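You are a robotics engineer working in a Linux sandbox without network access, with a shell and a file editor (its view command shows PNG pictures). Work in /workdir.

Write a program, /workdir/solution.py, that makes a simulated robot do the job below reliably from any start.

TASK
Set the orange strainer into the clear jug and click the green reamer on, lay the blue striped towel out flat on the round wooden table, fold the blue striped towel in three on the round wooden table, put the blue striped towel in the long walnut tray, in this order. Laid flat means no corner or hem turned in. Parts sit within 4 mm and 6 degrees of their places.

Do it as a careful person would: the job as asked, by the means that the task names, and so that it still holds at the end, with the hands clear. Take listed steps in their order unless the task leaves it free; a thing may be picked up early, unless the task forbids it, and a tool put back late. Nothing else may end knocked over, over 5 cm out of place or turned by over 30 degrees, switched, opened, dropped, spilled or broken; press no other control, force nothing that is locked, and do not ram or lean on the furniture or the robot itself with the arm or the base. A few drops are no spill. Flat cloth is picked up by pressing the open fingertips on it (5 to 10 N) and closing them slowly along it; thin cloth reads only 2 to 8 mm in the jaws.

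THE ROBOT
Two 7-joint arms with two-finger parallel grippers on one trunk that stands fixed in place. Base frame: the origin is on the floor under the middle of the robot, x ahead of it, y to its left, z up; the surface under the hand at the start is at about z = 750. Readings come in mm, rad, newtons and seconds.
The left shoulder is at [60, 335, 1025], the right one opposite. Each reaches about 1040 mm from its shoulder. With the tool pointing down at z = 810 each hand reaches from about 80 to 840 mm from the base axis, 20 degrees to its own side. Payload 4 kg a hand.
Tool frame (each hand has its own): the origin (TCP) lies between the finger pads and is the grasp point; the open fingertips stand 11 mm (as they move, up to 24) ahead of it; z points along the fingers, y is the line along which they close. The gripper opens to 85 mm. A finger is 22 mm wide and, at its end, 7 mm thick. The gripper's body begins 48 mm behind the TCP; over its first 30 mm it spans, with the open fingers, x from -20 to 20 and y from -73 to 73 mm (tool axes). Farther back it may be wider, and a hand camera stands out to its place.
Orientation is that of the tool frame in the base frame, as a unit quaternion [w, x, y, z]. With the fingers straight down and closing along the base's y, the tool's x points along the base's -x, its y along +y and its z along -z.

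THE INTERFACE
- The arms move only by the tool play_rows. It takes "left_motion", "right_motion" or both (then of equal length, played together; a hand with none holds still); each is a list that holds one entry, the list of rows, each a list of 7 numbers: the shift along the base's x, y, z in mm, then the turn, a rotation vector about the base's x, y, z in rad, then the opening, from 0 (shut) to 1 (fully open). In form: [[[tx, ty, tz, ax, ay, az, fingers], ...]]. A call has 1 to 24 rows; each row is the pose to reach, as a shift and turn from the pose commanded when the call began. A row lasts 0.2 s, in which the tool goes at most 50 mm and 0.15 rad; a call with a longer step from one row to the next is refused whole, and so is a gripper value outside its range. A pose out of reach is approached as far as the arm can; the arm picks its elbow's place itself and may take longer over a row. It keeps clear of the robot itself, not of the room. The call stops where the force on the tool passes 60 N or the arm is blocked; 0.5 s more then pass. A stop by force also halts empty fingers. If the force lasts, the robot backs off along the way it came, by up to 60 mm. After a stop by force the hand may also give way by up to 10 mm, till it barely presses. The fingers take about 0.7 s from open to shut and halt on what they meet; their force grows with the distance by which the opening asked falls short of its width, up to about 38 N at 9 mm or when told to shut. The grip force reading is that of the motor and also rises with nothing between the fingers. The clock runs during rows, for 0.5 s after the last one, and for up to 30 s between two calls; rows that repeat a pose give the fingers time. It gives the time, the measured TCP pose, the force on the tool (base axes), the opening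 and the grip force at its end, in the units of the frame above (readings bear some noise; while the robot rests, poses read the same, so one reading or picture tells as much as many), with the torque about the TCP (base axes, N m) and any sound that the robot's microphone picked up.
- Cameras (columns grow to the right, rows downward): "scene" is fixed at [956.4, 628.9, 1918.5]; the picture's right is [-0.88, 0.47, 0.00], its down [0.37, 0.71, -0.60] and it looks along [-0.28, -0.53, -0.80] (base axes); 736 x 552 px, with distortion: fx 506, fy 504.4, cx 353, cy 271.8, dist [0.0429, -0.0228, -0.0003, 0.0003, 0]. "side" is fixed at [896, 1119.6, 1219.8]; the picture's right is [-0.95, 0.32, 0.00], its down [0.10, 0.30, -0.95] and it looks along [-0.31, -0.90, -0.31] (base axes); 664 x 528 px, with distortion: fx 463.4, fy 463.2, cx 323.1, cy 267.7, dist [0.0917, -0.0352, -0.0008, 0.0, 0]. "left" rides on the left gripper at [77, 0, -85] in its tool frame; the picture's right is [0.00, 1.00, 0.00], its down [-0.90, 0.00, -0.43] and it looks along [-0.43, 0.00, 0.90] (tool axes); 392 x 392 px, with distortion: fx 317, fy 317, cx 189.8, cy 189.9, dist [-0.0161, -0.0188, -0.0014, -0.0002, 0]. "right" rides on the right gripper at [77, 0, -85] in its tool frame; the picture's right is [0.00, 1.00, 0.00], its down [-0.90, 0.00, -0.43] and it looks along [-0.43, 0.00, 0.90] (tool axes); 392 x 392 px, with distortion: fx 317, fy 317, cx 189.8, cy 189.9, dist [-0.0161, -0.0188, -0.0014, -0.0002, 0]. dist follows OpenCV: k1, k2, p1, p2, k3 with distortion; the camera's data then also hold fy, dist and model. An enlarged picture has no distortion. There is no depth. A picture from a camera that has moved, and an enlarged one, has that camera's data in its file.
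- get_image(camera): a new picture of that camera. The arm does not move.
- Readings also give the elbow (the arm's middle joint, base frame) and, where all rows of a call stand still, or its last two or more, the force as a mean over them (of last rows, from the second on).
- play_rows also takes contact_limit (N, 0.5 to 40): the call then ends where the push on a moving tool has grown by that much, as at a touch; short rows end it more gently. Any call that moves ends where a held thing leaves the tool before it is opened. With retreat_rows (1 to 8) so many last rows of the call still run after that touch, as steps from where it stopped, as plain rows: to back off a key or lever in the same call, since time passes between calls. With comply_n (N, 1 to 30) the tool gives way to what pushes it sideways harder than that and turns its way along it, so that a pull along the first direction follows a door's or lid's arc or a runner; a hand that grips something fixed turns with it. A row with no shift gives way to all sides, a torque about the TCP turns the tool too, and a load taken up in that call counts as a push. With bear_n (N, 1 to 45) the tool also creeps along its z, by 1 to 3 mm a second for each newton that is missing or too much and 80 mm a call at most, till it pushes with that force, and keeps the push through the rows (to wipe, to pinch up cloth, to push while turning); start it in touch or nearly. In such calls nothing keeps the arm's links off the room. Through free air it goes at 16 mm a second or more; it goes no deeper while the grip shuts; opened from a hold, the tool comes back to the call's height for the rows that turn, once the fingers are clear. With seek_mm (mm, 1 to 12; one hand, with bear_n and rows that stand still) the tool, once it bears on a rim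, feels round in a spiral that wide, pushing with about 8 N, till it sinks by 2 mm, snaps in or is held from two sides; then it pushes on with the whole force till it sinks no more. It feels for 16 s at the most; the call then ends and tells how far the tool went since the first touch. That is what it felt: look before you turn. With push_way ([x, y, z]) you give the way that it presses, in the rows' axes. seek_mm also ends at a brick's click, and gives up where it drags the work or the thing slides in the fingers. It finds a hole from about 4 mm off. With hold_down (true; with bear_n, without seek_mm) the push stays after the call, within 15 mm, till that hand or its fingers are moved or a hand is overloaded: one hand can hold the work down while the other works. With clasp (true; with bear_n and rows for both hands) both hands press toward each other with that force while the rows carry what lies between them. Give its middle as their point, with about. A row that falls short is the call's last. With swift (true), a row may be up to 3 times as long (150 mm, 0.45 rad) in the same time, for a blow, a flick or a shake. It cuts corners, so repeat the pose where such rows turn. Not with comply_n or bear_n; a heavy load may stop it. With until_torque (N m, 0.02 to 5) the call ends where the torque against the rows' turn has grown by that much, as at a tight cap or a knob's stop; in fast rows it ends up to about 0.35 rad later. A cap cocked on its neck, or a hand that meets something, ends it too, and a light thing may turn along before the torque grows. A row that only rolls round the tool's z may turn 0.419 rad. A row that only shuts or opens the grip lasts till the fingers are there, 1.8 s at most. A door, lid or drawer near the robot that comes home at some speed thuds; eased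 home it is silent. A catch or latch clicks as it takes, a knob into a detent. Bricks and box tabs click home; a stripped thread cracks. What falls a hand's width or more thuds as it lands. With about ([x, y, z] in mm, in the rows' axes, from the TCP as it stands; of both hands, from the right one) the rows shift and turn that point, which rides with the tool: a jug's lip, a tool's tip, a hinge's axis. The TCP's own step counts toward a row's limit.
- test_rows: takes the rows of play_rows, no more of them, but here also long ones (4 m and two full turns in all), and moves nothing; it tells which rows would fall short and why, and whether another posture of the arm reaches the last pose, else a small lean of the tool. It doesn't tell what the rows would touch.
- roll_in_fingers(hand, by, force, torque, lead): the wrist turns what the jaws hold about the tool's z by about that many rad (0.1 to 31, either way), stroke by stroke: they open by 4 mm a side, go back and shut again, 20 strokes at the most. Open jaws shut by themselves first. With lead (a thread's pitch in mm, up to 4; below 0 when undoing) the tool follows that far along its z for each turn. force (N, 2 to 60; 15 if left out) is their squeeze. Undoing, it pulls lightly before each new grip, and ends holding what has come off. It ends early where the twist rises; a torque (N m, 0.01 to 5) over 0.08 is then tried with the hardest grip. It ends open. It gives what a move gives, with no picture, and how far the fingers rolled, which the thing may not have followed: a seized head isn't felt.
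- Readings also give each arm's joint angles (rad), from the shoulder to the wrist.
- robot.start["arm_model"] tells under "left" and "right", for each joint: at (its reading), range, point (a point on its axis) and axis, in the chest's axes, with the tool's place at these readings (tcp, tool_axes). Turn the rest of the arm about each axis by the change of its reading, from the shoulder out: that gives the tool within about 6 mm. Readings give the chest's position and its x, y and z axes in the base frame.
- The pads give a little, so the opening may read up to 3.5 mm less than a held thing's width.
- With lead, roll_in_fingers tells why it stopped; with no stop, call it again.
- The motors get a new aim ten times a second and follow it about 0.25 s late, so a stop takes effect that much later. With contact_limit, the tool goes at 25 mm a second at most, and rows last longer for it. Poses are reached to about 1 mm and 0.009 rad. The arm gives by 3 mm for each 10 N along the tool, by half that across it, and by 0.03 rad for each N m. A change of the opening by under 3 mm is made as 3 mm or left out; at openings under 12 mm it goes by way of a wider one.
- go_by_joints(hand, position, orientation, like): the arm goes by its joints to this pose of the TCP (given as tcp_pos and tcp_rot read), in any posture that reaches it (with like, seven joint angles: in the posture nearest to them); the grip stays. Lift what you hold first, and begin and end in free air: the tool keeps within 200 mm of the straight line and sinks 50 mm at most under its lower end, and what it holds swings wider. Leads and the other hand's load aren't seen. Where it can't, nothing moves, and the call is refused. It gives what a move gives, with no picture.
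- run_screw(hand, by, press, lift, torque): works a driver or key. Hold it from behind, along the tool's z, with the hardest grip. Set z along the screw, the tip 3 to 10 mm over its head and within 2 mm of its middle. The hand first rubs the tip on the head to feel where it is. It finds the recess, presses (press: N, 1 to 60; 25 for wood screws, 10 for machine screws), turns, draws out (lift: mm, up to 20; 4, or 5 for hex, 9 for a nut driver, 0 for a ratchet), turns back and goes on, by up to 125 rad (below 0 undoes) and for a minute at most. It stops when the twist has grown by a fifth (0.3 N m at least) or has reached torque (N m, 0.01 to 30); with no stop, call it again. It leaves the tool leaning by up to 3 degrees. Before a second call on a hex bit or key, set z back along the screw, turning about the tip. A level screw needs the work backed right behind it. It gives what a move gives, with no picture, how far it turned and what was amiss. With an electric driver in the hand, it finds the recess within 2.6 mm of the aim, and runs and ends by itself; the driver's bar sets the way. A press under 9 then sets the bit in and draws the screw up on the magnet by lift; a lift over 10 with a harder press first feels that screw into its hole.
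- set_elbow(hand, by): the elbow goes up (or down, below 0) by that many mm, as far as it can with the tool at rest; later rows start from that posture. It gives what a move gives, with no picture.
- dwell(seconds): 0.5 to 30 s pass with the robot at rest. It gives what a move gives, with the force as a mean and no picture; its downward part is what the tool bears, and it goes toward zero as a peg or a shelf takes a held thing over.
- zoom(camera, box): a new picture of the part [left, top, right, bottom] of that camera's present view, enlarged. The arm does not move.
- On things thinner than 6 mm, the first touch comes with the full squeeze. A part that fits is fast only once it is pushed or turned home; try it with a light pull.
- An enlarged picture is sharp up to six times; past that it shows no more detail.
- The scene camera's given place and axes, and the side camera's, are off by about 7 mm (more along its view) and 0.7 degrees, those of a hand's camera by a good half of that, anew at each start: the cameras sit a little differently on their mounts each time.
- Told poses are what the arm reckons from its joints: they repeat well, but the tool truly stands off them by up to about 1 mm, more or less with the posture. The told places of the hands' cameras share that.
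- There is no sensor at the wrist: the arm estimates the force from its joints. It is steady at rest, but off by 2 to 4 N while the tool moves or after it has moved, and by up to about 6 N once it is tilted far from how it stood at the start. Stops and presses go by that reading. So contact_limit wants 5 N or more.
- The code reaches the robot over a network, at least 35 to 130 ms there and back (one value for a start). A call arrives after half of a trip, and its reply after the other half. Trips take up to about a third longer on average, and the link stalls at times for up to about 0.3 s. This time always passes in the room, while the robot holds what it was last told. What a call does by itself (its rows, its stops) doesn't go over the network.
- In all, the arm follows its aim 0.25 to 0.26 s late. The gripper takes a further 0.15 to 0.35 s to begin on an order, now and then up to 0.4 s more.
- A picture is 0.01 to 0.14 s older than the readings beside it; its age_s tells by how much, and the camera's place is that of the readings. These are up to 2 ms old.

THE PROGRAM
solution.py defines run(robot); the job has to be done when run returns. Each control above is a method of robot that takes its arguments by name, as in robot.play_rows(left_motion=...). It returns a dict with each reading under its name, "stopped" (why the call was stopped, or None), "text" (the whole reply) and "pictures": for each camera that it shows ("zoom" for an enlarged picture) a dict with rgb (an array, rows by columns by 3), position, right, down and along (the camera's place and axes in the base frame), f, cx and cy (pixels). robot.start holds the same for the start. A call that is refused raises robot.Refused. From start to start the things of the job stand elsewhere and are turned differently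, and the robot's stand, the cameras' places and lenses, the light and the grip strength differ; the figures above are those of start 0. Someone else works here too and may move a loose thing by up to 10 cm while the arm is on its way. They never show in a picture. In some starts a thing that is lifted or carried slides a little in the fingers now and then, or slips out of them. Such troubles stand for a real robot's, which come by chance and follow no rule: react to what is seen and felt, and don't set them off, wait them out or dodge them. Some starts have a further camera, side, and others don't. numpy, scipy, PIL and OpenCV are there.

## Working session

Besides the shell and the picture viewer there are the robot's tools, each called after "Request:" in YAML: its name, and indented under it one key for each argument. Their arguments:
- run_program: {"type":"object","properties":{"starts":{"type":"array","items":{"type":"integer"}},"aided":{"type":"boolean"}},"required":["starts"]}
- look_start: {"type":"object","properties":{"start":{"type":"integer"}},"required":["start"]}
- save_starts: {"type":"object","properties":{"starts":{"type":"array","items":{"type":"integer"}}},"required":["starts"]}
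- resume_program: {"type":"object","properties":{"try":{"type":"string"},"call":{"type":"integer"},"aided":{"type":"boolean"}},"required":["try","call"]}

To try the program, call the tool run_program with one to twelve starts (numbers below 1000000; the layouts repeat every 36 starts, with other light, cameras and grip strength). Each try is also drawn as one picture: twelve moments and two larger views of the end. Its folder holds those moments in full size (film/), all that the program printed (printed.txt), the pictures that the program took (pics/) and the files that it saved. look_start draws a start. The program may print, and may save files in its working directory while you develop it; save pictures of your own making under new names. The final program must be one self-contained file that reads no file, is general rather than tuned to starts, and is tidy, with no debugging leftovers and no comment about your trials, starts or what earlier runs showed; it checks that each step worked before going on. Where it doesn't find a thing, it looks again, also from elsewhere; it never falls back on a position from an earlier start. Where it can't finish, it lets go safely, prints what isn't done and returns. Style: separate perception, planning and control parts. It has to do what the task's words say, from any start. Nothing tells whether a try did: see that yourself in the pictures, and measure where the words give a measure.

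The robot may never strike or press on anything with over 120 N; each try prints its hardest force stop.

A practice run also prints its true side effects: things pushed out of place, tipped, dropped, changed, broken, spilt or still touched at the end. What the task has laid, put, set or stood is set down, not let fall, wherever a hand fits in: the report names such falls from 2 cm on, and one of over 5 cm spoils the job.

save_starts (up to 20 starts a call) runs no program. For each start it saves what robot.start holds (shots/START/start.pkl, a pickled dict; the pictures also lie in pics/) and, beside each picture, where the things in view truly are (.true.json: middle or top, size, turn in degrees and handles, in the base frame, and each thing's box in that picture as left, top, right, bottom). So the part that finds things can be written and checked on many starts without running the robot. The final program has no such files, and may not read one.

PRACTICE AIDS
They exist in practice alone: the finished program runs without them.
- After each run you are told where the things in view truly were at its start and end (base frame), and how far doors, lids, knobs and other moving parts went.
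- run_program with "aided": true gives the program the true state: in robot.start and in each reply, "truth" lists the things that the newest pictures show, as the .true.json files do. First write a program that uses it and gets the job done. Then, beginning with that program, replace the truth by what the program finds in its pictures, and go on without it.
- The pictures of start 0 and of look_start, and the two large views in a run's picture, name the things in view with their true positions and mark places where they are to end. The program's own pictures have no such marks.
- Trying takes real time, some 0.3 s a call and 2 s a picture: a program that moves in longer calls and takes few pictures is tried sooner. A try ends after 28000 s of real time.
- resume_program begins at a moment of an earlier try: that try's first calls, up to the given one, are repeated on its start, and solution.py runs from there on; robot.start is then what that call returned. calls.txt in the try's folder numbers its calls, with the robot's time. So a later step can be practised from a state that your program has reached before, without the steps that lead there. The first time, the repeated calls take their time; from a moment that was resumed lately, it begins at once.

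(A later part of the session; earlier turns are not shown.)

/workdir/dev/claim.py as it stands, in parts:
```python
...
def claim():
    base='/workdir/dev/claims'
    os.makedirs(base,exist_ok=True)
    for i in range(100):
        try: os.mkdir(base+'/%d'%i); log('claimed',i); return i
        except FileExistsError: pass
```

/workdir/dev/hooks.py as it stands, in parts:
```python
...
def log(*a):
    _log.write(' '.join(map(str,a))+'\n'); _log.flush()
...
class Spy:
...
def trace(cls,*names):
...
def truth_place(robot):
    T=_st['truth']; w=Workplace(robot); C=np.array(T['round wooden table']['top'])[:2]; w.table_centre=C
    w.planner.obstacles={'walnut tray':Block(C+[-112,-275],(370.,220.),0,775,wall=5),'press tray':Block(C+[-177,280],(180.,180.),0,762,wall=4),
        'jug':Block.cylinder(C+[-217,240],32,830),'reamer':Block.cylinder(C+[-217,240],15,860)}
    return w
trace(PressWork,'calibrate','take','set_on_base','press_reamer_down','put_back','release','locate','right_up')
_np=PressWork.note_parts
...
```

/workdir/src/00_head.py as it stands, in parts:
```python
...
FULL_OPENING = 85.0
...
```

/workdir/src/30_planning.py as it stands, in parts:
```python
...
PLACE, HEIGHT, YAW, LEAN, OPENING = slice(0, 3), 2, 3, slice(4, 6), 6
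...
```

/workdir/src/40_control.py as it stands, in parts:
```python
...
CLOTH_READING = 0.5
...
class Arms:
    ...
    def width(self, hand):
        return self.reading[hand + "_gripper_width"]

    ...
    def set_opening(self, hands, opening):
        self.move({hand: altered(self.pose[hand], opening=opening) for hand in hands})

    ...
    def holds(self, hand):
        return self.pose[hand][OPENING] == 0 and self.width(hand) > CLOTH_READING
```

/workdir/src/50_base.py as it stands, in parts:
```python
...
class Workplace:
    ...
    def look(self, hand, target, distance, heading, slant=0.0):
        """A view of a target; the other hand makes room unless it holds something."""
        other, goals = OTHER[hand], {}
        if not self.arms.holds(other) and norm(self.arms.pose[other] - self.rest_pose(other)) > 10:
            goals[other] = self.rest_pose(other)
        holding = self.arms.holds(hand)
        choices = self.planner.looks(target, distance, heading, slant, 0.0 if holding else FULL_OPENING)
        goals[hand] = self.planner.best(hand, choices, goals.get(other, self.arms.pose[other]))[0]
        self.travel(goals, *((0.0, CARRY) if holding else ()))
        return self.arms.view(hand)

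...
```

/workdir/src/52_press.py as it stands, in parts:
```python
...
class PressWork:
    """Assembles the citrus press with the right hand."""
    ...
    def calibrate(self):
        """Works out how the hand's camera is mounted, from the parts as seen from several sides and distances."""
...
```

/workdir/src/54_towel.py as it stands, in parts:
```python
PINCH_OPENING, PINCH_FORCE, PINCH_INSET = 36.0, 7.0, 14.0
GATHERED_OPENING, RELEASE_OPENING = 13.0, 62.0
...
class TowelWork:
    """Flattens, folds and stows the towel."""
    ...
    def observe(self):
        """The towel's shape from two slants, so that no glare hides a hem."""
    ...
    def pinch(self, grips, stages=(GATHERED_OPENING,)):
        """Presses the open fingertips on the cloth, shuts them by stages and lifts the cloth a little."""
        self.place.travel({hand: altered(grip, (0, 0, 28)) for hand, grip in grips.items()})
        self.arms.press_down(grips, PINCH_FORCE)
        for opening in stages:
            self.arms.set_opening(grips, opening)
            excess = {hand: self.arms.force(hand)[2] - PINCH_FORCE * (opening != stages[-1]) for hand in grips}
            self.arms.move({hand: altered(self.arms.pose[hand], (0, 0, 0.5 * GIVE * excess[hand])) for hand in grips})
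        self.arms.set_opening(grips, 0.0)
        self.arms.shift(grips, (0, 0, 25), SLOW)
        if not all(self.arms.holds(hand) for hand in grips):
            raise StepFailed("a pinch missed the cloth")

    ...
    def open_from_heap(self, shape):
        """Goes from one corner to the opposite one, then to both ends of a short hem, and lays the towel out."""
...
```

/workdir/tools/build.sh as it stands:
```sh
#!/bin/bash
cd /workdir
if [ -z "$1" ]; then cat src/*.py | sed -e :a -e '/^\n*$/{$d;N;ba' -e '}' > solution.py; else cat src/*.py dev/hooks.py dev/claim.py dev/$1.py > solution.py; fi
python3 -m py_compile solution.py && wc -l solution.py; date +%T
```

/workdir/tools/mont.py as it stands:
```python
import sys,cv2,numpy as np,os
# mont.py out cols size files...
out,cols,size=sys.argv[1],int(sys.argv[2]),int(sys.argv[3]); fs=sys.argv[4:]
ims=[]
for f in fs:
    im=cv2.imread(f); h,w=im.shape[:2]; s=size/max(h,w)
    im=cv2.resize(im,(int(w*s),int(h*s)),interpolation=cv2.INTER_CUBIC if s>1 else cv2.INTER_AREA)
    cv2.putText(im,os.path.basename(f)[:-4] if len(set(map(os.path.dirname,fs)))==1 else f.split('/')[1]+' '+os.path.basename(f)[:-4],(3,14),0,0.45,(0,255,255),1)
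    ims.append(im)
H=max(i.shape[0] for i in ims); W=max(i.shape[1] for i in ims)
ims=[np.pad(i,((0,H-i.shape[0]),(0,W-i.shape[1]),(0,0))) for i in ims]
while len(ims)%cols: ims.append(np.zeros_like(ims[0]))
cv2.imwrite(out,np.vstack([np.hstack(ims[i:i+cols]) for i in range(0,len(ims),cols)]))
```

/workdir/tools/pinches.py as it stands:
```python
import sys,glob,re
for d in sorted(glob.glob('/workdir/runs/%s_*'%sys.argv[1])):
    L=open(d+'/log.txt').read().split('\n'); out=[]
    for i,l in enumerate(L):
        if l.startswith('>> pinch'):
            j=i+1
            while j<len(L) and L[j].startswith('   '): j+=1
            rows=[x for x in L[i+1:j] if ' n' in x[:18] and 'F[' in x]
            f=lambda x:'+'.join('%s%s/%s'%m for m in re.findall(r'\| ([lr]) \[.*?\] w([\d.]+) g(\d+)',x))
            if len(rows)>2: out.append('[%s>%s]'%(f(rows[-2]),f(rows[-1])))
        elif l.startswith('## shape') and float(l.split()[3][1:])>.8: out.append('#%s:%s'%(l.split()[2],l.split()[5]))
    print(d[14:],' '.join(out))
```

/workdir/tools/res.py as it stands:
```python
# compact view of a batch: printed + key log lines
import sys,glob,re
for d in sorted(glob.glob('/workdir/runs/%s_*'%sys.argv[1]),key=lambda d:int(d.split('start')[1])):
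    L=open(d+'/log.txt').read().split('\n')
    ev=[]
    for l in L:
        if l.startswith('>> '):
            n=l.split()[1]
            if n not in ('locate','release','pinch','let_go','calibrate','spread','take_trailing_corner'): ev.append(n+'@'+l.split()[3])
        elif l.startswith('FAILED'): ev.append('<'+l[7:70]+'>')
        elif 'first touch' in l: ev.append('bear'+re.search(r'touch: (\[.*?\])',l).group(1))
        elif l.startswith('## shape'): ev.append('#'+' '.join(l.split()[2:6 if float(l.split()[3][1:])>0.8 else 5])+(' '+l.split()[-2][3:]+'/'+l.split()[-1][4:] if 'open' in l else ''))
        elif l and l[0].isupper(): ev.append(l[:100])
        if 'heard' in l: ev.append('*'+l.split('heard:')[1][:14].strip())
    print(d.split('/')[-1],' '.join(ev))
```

Request:
run_program:
  starts: [1,12,24,13,4,0,29,7]
  aided: true

```text
start 1: the program ran to its end; ended at 411 s after 168 calls; force stops 0; side effects: none; picture: runs/048_start1/film.png
truly, at the start (base frame, mm): press jug middle [516.0, 59.0, 784.0], turned -90.0 degrees; press strainer middle [601.0, 59.0, 767.0], turned -90.0 degrees; reamer middle [556.0, 144.0, 776.0], turned -90.0 degrees; blue striped towel middle [486.0, -168.0, 770.0], its own corners [[376.0, -125.0, 756.0], [385.0, -233.0, 753.0], [514.0, -195.0, 780.0], [583.0, -105.0, 751.0]], 24% lying open; round wooden table top [733.0, -181.0, 750.0], turned -90.0 degrees; long walnut tray inside top [621.0, -456.0, 755.0], turned -90.0 degrees; press tray middle [556.0, 99.0, 756.0], turned -90.0 degrees; long walnut tray middle [621.0, -456.0, 762.0], turned -90.0 degrees
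truly, at the end (base frame, mm): press jug middle [516.0, 59.0, 784.0], turned -90.0 degrees; press strainer middle [601.0, 59.0, 767.0], turned -90.0 degrees; reamer middle [556.0, 144.0, 776.0], turned -90.0 degrees; blue striped towel middle [540.0, -199.0, 751.0], its own corners [[762.0, -343.0, 761.0], [760.0, -55.0, 751.0], [320.0, -56.0, 751.0], [352.0, -299.0, 755.0]], 98% lying open; round wooden table top [733.0, -181.0, 750.0], turned -90.0 degrees; long walnut tray inside top [621.0, -456.0, 755.0], turned -90.0 degrees

start 12: the program ran to its end; ended at 420 s after 156 calls; force stops 0; side effects: none; picture: runs/048_start12/film.png
truly, at the start (base frame, mm): press jug middle [616.0, -141.0, 784.0], turned -90.0 degrees; press strainer middle [701.0, -141.0, 767.0], turned -90.0 degrees; reamer middle [656.0, -56.0, 776.0], turned -90.0 degrees; blue striped towel middle [586.0, -368.0, 770.0], its own corners [[476.0, -325.0, 756.0], [485.0, -433.0, 753.0], [614.0, -395.0, 780.0], [683.0, -305.0, 751.0]], 24% lying open; round wooden table top [833.0, -381.0, 750.0], turned -90.0 degrees; long walnut tray inside top [721.0, -656.0, 755.0], turned -90.0 degrees; press tray middle [656.0, -101.0, 756.0], turned -90.0 degrees
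truly, at the end (base frame, mm): press jug middle [616.0, -141.0, 784.0], turned -90.0 degrees; press strainer middle [701.0, -141.0, 767.0], turned -90.0 degrees; reamer middle [656.0, -56.0, 776.0], turned -90.0 degrees; blue striped towel middle [786.0, -423.0, 758.0], its own corners [[952.0, -382.0, 754.0], [683.0, -442.0, 776.0], [609.0, -294.0, 751.0], [738.0, -296.0, 751.0]], 39% lying open; round wooden table top [833.0, -381.0, 750.0], turned -90.0 degrees; long walnut tray inside top [721.0, -656.0, 755.0], turned -90.0 degrees; checked napkin middle [348.0, 536.0, 619.0], its own corners [[449.0, 600.0, 601.0], [445.0, 515.0, 601.0], [367.0, 398.0, 601.0], [273.0, 579.0, 605.0]], 29% lying open
Trying anew: the towel has not come open

start 24: the program ran to its end; ended at 514 s after 211 calls; force stops 0; side effects: none; picture: runs/048_start24/film.png
truly, at the start (base frame, mm): press jug middle [666.0, 59.0, 784.0], turned -90.0 degrees; press strainer middle [751.0, 59.0, 767.0], turned -90.0 degrees; reamer middle [706.0, 144.0, 776.0], turned -90.0 degrees; blue striped towel middle [636.0, -168.0, 770.0], its own corners [[526.0, -125.0, 756.0], [535.0, -233.0, 753.0], [664.0, -195.0, 780.0], [733.0, -105.0, 751.0]], 24% lying open; round wooden table top [883.0, -181.0, 750.0], turned -90.0 degrees; long walnut tray inside top [771.0, -456.0, 755.0], turned -90.0 degrees; press tray middle [706.0, 99.0, 756.0], turned -90.0 degrees
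truly, at the end (base frame, mm): press jug middle [666.0, 59.0, 784.0], turned -90.0 degrees; press strainer middle [751.0, 59.0, 767.0], turned -90.0 degrees; reamer middle [706.0, 144.0, 776.0], turned -90.0 degrees; blue striped towel middle [613.0, -166.0, 760.0], its own corners [[497.0, -56.0, 751.0], [588.0, -234.0, 751.0], [776.0, -179.0, 751.0], [652.0, -114.0, 761.0]], 35% lying open; round wooden table top [883.0, -181.0, 750.0], turned -90.0 degrees; long walnut tray inside top [771.0, -456.0, 755.0], turned -90.0 degrees
Trying anew: the right hand finds no way to [ 882. -335.  758.]
Trying anew: a pinch missed the cloth
Trying anew: a pinch missed the cloth
Trying anew: a pinch missed the cloth
Trying anew: what was held has slipped

start 13: the program ran to its end; ended at 469 s after 170 calls; force stops 0; side effects: none; picture: runs/048_start13/film.png
truly, at the start (base frame, mm): press jug middle [666.0, 9.0, 784.0], turned -90.0 degrees; press strainer middle [751.0, 9.0, 767.0], turned -90.0 degrees; reamer middle [706.0, 94.0, 776.0], turned -90.0 degrees; blue striped towel middle [636.0, -218.0, 770.0], its own corners [[526.0, -175.0, 756.0], [535.0, -283.0, 753.0], [664.0, -245.0, 780.0], [733.0, -155.0, 751.0]], 24% lying open; round wooden table top [883.0, -231.0, 750.0], turned -90.0 degrees; long walnut tray inside top [771.0, -506.0, 755.0], turned -90.0 degrees
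truly, at the end (base frame, mm): press jug middle [666.0, 9.0, 784.0], turned -90.0 degrees; press strainer middle [751.0, 9.0, 767.0], turned -90.0 degrees; reamer middle [706.0, 94.0, 776.0], turned -90.0 degrees; blue striped towel middle [547.0, -259.0, 757.0], its own corners [[726.0, -324.0, 760.0], [503.0, -432.0, 751.0], [670.0, -179.0, 751.0], [498.0, -12.0, 751.0]], 53% lying open; round wooden table top [883.0, -231.0, 750.0], turned -90.0 degrees; long walnut tray inside top [771.0, -506.0, 755.0], turned -90.0 degrees
Trying anew: what was held has slipped
Trying anew: the left hand finds no way to [ 713. -320.  757.]

start 4: the program ran to its end; ended at 237 s after 94 calls; force stops 0; side effects: none; picture: runs/048_start4/film.png
truly, at the start (base frame, mm): press jug middle [666.0, 9.0, 784.0], turned -90.0 degrees; press strainer middle [751.0, 9.0, 767.0], turned -90.0 degrees; reamer middle [706.0, 94.0, 776.0], turned -90.0 degrees; blue striped towel middle [636.0, -218.0, 770.0], its own corners [[526.0, -175.0, 756.0], [535.0, -283.0, 753.0], [664.0, -245.0, 780.0], [733.0, -155.0, 751.0]], 24% lying open; round wooden table top [883.0, -231.0, 750.0], turned -90.0 degrees; long walnut tray inside top [771.0, -506.0, 755.0], turned -90.0 degrees; press tray middle [706.0, 49.0, 756.0], turned -90.0 degrees
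truly, at the end (base frame, mm): press jug middle [666.0, 9.0, 784.0], turned -90.0 degrees; press strainer middle [751.0, 9.0, 767.0], turned -90.0 degrees; reamer middle [706.0, 94.0, 776.0], turned -90.0 degrees; blue striped towel middle [764.0, -509.0, 763.0], its own corners [[617.0, -586.0, 770.0], [896.0, -566.0, 756.0], [893.0, -422.0, 756.0], [687.0, -478.0, 756.0]], 33% lying open; round wooden table top [883.0, -231.0, 750.0], turned -90.0 degrees; long walnut tray inside top [771.0, -506.0, 755.0], turned -90.0 degrees; long walnut tray middle [771.0, -506.0, 762.0], turned -90.0 degrees

start 0: the program ran to its end; ended at 441 s after 174 calls; force stops 0; side effects: none; picture: runs/048_start0/film.png
truly, at the start (base frame, mm): press jug middle [566.0, -41.0, 784.0], turned -90.0 degrees; press strainer middle [651.0, -41.0, 767.0], turned -90.0 degrees; reamer middle [606.0, 44.0, 776.0], turned -90.0 degrees; blue striped towel middle [536.0, -268.0, 770.0], its own corners [[426.0, -225.0, 756.0], [435.0, -333.0, 753.0], [564.0, -295.0, 780.0], [633.0, -205.0, 751.0]], 24% lying open; round wooden table top [783.0, -281.0, 750.0], turned -90.0 degrees; long walnut tray inside top [671.0, -556.0, 755.0], turned -90.0 degrees; press tray middle [606.0, -1.0, 756.0], turned -90.0 degrees
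truly, at the end (base frame, mm): press jug middle [566.0, -41.0, 784.0], turned -90.0 degrees; press strainer middle [651.0, -41.0, 767.0], turned -90.0 degrees; reamer middle [606.0, 44.0, 776.0], turned -90.0 degrees; blue striped towel middle [622.0, -265.0, 752.0], its own corners [[837.0, -411.0, 760.0], [840.0, -136.0, 756.0], [404.0, -120.0, 751.0], [400.0, -410.0, 751.0]], 97% lying open; round wooden table top [783.0, -281.0, 750.0], turned -90.0 degrees; long walnut tray inside top [671.0, -556.0, 755.0], turned -90.0 degrees
Trying anew: a pinch missed the cloth

start 29: the program ran to its end; ended at 418 s after 161 calls; force stops 0; side effects: none; picture: runs/048_start29/film.png
truly, at the start (base frame, mm): press jug middle [516.0, 9.0, 784.0], turned -90.0 degrees; press strainer middle [601.0, 9.0, 767.0], turned -90.0 degrees; reamer middle [556.0, 94.0, 776.0], turned -90.0 degrees; blue striped towel middle [486.0, -218.0, 770.0], its own corners [[376.0, -175.0, 756.0], [385.0, -283.0, 753.0], [514.0, -245.0, 780.0], [583.0, -155.0, 751.0]], 24% lying open; round wooden table top [733.0, -231.0, 750.0], turned -90.0 degrees; long walnut tray inside top [621.0, -506.0, 755.0], turned -90.0 degrees; press tray middle [556.0, 49.0, 756.0], turned -90.0 degrees; long walnut tray middle [621.0, -506.0, 762.0], turned -90.0 degrees
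truly, at the end (base frame, mm): press jug middle [516.0, 9.0, 784.0], turned -90.0 degrees; press strainer middle [601.0, 9.0, 767.0], turned -90.0 degrees; reamer middle [556.0, 94.0, 776.0], turned -90.0 degrees; blue striped towel middle [537.0, -229.0, 751.0], its own corners [[755.0, -372.0, 759.0], [760.0, -84.0, 751.0], [317.0, -84.0, 751.0], [315.0, -373.0, 751.0]], 100% lying open; round wooden table top [733.0, -231.0, 750.0], turned -90.0 degrees; long walnut tray inside top [621.0, -506.0, 755.0], turned -90.0 degrees
Trying anew: a pinch missed the cloth

start 7: the program ran to its end; ended at 428 s after 175 calls; force stops 0; side effects: none; picture: runs/048_start7/film.png
truly, at the start (base frame, mm): press jug middle [566.0, 9.0, 784.0], turned -90.0 degrees; press strainer middle [651.0, 9.0, 767.0], turned -90.0 degrees; reamer middle [606.0, 94.0, 776.0], turned -90.0 degrees; blue striped towel middle [536.0, -218.0, 770.0], its own corners [[426.0, -175.0, 756.0], [435.0, -283.0, 753.0], [564.0, -245.0, 780.0], [633.0, -155.0, 751.0]], 24% lying open; round wooden table top [783.0, -231.0, 750.0], turned -90.0 degrees; long walnut tray inside top [671.0, -506.0, 755.0], turned -90.0 degrees; press tray middle [606.0, 49.0, 756.0], turned -90.0 degrees
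truly, at the end (base frame, mm): press jug middle [566.0, 9.0, 784.0], turned -90.0 degrees; press strainer middle [651.0, 9.0, 767.0], turned -90.0 degrees; reamer middle [606.0, 94.0, 776.0], turned -90.0 degrees; blue striped towel middle [614.0, -173.0, 752.0], its own corners [[420.0, 12.0, 751.0], [388.0, -266.0, 751.0], [807.0, -358.0, 751.0], [827.0, -89.0, 751.0]], 97% lying open; round wooden table top [783.0, -231.0, 750.0], turned -90.0 degrees; long walnut tray inside top [671.0, -506.0, 755.0], turned -90.0 degrees
Trying anew: a pinch missed the cloth
Trying anew: a pinch missed the cloth
```

```bash
cd /workdir; python3 tools/res.py 048 | sed 's/ #/\n   #/g' | cut -c1-200; python3 tools/pinches.py 048 | sed 's/\[\([^>]*\)>/[/g'
```

```text
048_start0
   #1 A0.230 242x195 817/0.24 draw_out@12
   #2 A0.228 168x237 788/0.48 draw_out@21
   #3 A0.226 176x222 789/0.49 draw_out@31
   #4 A0.242 209x200 790/0.51 lay_doubled@47 find_other_end@53
   #5 A0.232 258x204 789/0.54 lay_outward@63
   #6 A0.915 445x291 q435x286/34 771/0.93
   #7 A0.912 444x291 q434x284/32 771/0.93 pull_straight@79
   #8 A0.935 454x292 q443x289/32 769/0.95
   #9 A0.938 453x292 q444x286/32 769/0.95 lay_inward@98
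   #10 A0.954 451x296 q441x291/12 770/0.96
   #11 A0.957 450x296 q443x293/10 770/0.96 pull_straight@115
   #12 A0.971 454x298 q441x293/6 761/0.98
   #13 A0.974 452x299 q438x293/8 761/0.98 fold@129 <a pinch missed the cloth> put_down_what_is_held@136
   #14 A0.903 420x302 q400x296/7 778/0.91
   #15 A0.904 421x301 q397x296/9 778/0.91 lay_outward@163
   #16 A0.966 448x300 q437x294/13 767/0.97 TIMEOUT DONE 0
048_start1
   #1 A0.227 236x195 817/0.24 draw_out@14
   #2 A0.253 204x209 783/0.50 lay_doubled@30 find_other_end@36
   #3 A0.255 225x258 789/0.61 lay_outward@46
   #4 A0.948 452x295 q440x290/33 765/0.96 pull_straight@57
   #5 A0.957 455x295 q443x292/33 763/0.97 lay_inward@75
   #6 A0.963 448x298 q443x293/28 766/0.96
   #7 A0.960 447x298 q442x292/29 766/0.96
   #8 A0.963 447x298 q443x293/28 766/0.96 pull_straight@95
   #9 A0.971 449x298 q443x292/16 762/0.97 lay_outward@111
   #10 A0.963 447x300 q438x295/34 769/0.97 pull_straight@122
   #11 A0.972 448x300 q442x297/34 764/0.98 lay_inward@138
   #12 A0.966 449x298 q438x294/28 763/0.97
   #13 A0.966 448x298 q439x294/29 763/0.97
   #14 A0.964 449x298 q438x294/29 763/0.97 pull_straight@158
   #15 A0.970 451x298 q441x294/30 763/0.98 TIMEOUT DONE 0
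048_start4
   #1 A0.231 236x197 817/0.24 draw_out@12
   #2 A0.189 200x170 801/0.43 lay_doubled@27 find_other_end@33
   #3 A0.252 208x258 788/0.60 lay_outward@43
   #4 A0.960 451x296 q443x289/8 762/0.98 fold@55
   #5 A0.344 170x312 768/0.36 stow@72
   #6 A0.309 161x297 793/0.33 DONE 3
048_start7
   #1 A0.209 238x195 817/0.24 draw_out@12
   #2 A0.235 225x180 783/0.47 draw_out@21
   #3 A0.304 197x244 784/0.57 lay_doubled@37 find_other_end@43
   #4 A0.280 231x253 791/0.64 lay_outward@53
   #5 A0.970 454x300 q443x292/31 760/0.97 pull_straight@64
   #6 A0.974 455x299 q445x294/31 759/0.97 <a pinch missed the cloth> put_down_what_is_held@80
   #7 A0.960 448x302 q439x296/41 765/0.95 <a pinch missed the cloth> put_down_what_is_held@97
   #8 A0.754 444x301 781/0.75 draw_out@114
   #9 A0.254 279x174 779/0.47 lay_doubled@130 find_other_end@136
   #10 A0.163 279x162 787/0.56 lay_outward@147
   #11 A0.950 454x302 q443x297/27 770/0.95
   #12 A0.937 450x302 q440x295/30 770/0.95 pull_straight@162
   #13 A0.968 457x302 q448x298/23 770/0.97
   #14 A0.961 458x302 q446x296/21 770/0.97 TIMEOUT DONE 0
048_start12
   #1 A0.223 235x196 817/0.24 draw_out@13
   #2 A0.207 207x171 791/0.43 draw_out@22
   #3 A0.296 227x224 787/0.53 lay_doubled@38 find_other_end@44
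   #4 A0.294 259x234 787/0.61 lay_outward@54
   #5 A0.972 455x300 q442x291/9 762/0.99 fold@66
   #6 A0.340 159x320 768/0.36 stow@84
   #7 A0.332 173x308 788/0.35 draw_out@112
   #8 A0.110 139x190 789/0.41 draw_out@123
   #9 A0.112 150x170 786/0.39 draw_out@133
   #10 A0.106 147x160 787/0.38 <the towel has not come open> put_down_what_is_held@143
   #11 A0.346 189x391 785/0.39
   #12 A0.373 194x408 785/0.39 TIMEOUT DONE 0
048_start13
   #1 A0.207 238x197 817/0.24 draw_out@12
   #2 A0.145 180x154 804/0.36 draw_out@21
   #3 A0.185 188x173 800/0.44 draw_out@31
   #4 A0.267 183x229 788/0.55 lay_doubled@47 find_other_end@53
   #5 A0.260 217x259 788/0.59 lay_outward@63
   #6 A0.979 456x303 q442x293/31 765/0.96 pull_straight@75
   #7 A0.983 458x302 q446x293/32 759/0.96 lay_inward@90 <what was held has slipped> put_down_what_is_held@91
   #8 A0.329 362x177 803/0.34 draw_out@110
   #9 A0.184 155x233 789/0.45 draw_out@120
   #10 A0.240 283x166 788/0.53 draw_out@130
   #11 A0.251 287x171 786/0.54 lay_doubled@145 find_other_end@151
   #12 A0.198 205x237 798/0.51 <the left hand finds no way to [ 713. -320.  757.]> put_down_what_is_held@156
   #13 A0.486 401x264 787/0.53
   #14 A0.515 450x264 787/0.53 TIMEOUT DONE 0
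048_start24
   #1 A0.226 237x194 817/0.24 draw_out@12
   #2 A0.207 200x167 789/0.47 lay_doubled@28 find_other_end@34
   #3 A0.262 221x258 792/0.59 lay_outward@44
   #4 A0.972 454x300 q443x292/15 761/0.98 pull_straight@55
   #5 A0.978 458x301 q447x292/14 758/0.98 lay_inward@71
   #6 A0.978 452x303 q445x297/26 772/0.98 pull_straight@84 <the right hand finds no way to [ 882. -335.  758.]> put_down_what_is_held@84
   #7 A0.978 451x303 q446x297/26 772/0.98 <a pinch missed the cloth> put_down_what_is_held@100
   #8 A0.975 452x302 q445x298/41 771/0.98 <a pinch missed the cloth> put_down_what_is_held@117
   #9 A0.977 452x302 q444x297/29 766/0.98
   #10 A0.974 453x302 q447x296/28 766/0.98
   #11 A0.982 453x303 q447x297/29 766/0.98 <a pinch missed the cloth> put_down_what_is_held@142
   #12 A0.964 450x300 q439x297/31 772/0.97
   #13 A0.960 452x300 q439x296/34 772/0.97
   #14 A0.967 452x300 q439x298/33 772/0.97 draw_out@167
   #15 A0.212 244x157 778/0.47 lay_doubled@183 find_other_end@189
   #16 A0.167 171x300 785/0.60 lay_outward@199 <what was held has slipped> put_down_what_is_held@200
   #17 A0.338 302x255 800/0.35 TIMEOUT DONE 0
048_start29
   #1 A0.221 231x192 817/0.24 draw_out@12
   #2 A0.181 228x149 787/0.40 draw_out@21
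   #3 A0.237 233x190 783/0.49 draw_out@31
   #4 A0.268 180x275 786/0.56 lay_doubled@47 find_other_end@53
   #5 A0.244 209x254 791/0.63 lay_outward@63
   #6 A0.915 438x290 q425x285/9 768/0.96 pull_straight@74
   #7 A0.936 446x291 q434x288/6 763/0.99 <a pinch missed the cloth> put_down_what_is_held@89
   #8 A0.931 440x293 q434x288/19 765/0.98
   #9 A0.934 441x295 q436x289/22 765/0.98 lay_outward@109
   #10 A0.933 435x295 q428x291/11 763/0.98 pull_straight@120
   #11 A0.945 442x294 q434x291/7 760/0.99
   #12 A0.950 442x295 q436x291/8 760/0.99 lay_inward@140
   #13 A0.942 439x294 q434x291/10 762/0.99 pull_straight@152
   #14 A0.948 440x294 q435x292/7 759/1.00 TIMEOUT DONE 0
048_start0 [r2.4/38] [l1.9/38] [r1.6/38] #6:q435x286/34 #7:q434x284/32 #8:q443x289/32 #9:q444x286/32 [l1.6/38+r2.9/6] #10:q441x291/12 #11:q443x293/10 #12:q441x293/6 #13:q438x293/8 [l0.0/30+r2.4/14] #14:q400x296/7 #15:q397x296/9 [l1.9/6+r2.4/9] #16:q437x294/13
048_start1 [r2.1/37] [l2.3/38] [r1.3/37] #4:q440x290/33 #5:q443x292/33 [l2.9/6+r2.3/38] #6:q443x293/28 #7:q442x292/29 #8:q443x293/28 #9:q443x292/16 [l2.1/38+r2.3/10] #10:q438x295/34 #11:q442x297/34 [l2.3/38+r2.3/10] #12:q438x294/28 #13:q439x294/29 #14:q438x294/29 #15:q441x294/30
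048_start12 [r2.1/3] [l2.8/2] [r2.1/4] #5:q442x291/9 [l1.8/25+r2.8/6] [r3.8/25] [r3.1/3]
048_start13 [r2.4/30] [l2.4/30] [r2.7/8] #6:q442x293/31 #7:q446x293/32 [l1.6/30+r2.4/30] [r2.4/30] [l2.4/6]
048_start24 [r2.0/4] [l2.8/14] [r2.4/29] #4:q443x292/15 #5:q447x292/14 [l2.8/5+r2.8/3] #6:q445x297/26 #7:q446x297/26 [l0.0/24+r2.4/29] #8:q445x298/41 [l0.0/24+r2.4/29] #9:q444x297/29 #10:q447x296/28 #11:q447x297/29 [l0.0/23+r2.4/28] #12:q439x297/31 #13:q439x296/34 #14:q439x298/33 [r2.4/29] [l2.4/29] [l0.8/29]
048_start29 [r2.8/6] [l2.4/28] [r2.4/27] #6:q425x285/9 #7:q434x288/6 [l0.0/22+r2.4/26] #8:q434x288/19 #9:q436x289/22 [l2.4/6+r2.0/27] #10:q428x291/11 #11:q434x291/7 #12:q436x291/8 [l2.0/27+r2.8/4] #13:q434x291/10 #14:q435x292/7
048_start4 [r2.9/11] [l2.9/8] [r1.7/42] #4:q443x289/8 [l0.3/42+r2.3/10] [r4.1/42]
048_start7 [r1.7/43] [l2.7/8] [r1.7/42] #5:q443x292/31 #6:q445x294/31 [l0.0/34+r2.0/43] #7:q439x296/41 [l0.0/39+r1.7/43] [r2.4/17] [l2.4/43] [l3.1/6] #11:q443x297/27 #12:q440x295/30 #13:q448x298/23 #14:q446x296/21
```

```bash
cd /workdir && python3 tools/mont.py /tmp/a.png 5 400 runs/048_start0/shape0[2348].jpg runs/048_start1/shape05.jpg runs/048_start1/shape09.jpg runs/048_start7/shape06.jpg runs/048_start13/shape07.jpg runs/048_start24/shape0[56].jpg runs/048_start4/shape0[456].jpg runs/048_start12/shape0[67].jpg
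```

```text
(no output)
```

View /tmp/a.png

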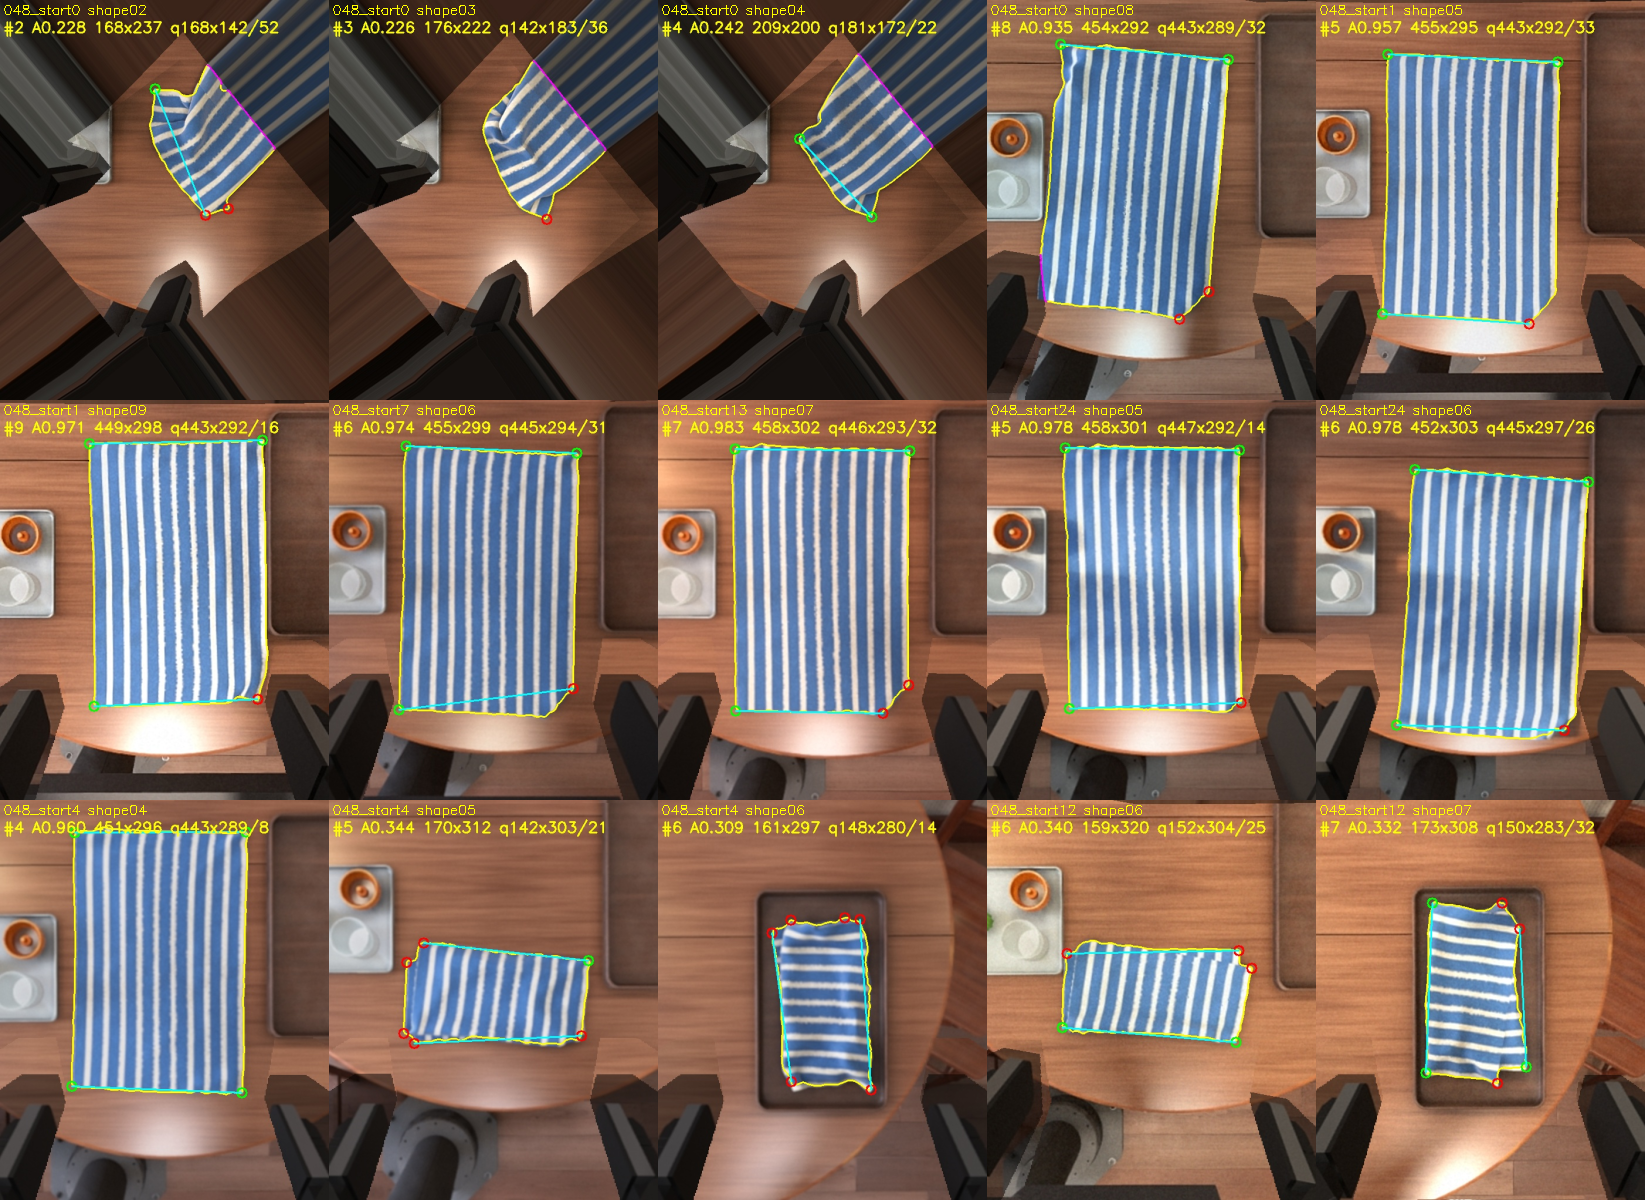

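```bash
cd /workdir && python3 - <<'E'
p='src/54_towel.py'; s=open(p).read()
s=s.replace("self.arms.set_opening(grips, 0.0)\n","self.arms.set_opening(grips, CLOTH_GRIP)\n")
s=s.replace("PINCH_OPENING, PINCH_FORCE, PINCH_INSET =","CLOTH_GRIP = 0.0\nPINCH_OPENING, PINCH_FORCE, PINCH_INSET =",1)
open(p,'w').write(s)
p='src/50_base.py'; s=open(p).read()
s=s.replace("slant, 0.0 if holding else FULL_OPENING)","slant,\n                                     self.arms.pose[hand][OPENING] if holding else FULL_OPENING)")
open(p,'w').write(s)
p='src/40_control.py'; s=open(p).read()
s=s.replace("return self.pose[hand][OPENING] == 0 and self.width(hand) > CLOTH_READING","return self.pose[hand][OPENING] < 5 and self.width(hand) > CLOTH_READING")
open(p,'w').write(s)
p='dev/hooks.py'; s=open(p).read()
s=s.replace("""    return w
trace(PressWork""","""    if robot.start['clock']<1:
        keep=dict(w.planner.obstacles); PressWork(w).calibrate(); w.planner.obstacles=keep
    return w
trace(PressWork""")
open(p,'w').write(s)
E
cat > dev/t2.py <<'E'
def run(robot):
    global CLOTH_GRIP
    robot=Spy(robot); v=claim()
    CLOTH_GRIP,shake=[(0,0),(1.5,1),(1.5,0),(3,1),(3,0),(0,0)][v%6]
    if not shake: TowelWork.shake=lambda s,h:None
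    log('Variant',CLOTH_GRIP,shake)
    w=truth_place(robot); tw=TowelWork(w)
    try: tw.open_from_heap(tw.observe())
    except StepFailed as e:
        log('FAILED',e); return
    tw.observe()
E
rm -rf dev/claims; tools/build.sh t2
```

```text
1862 solution.py
19:59:01
```

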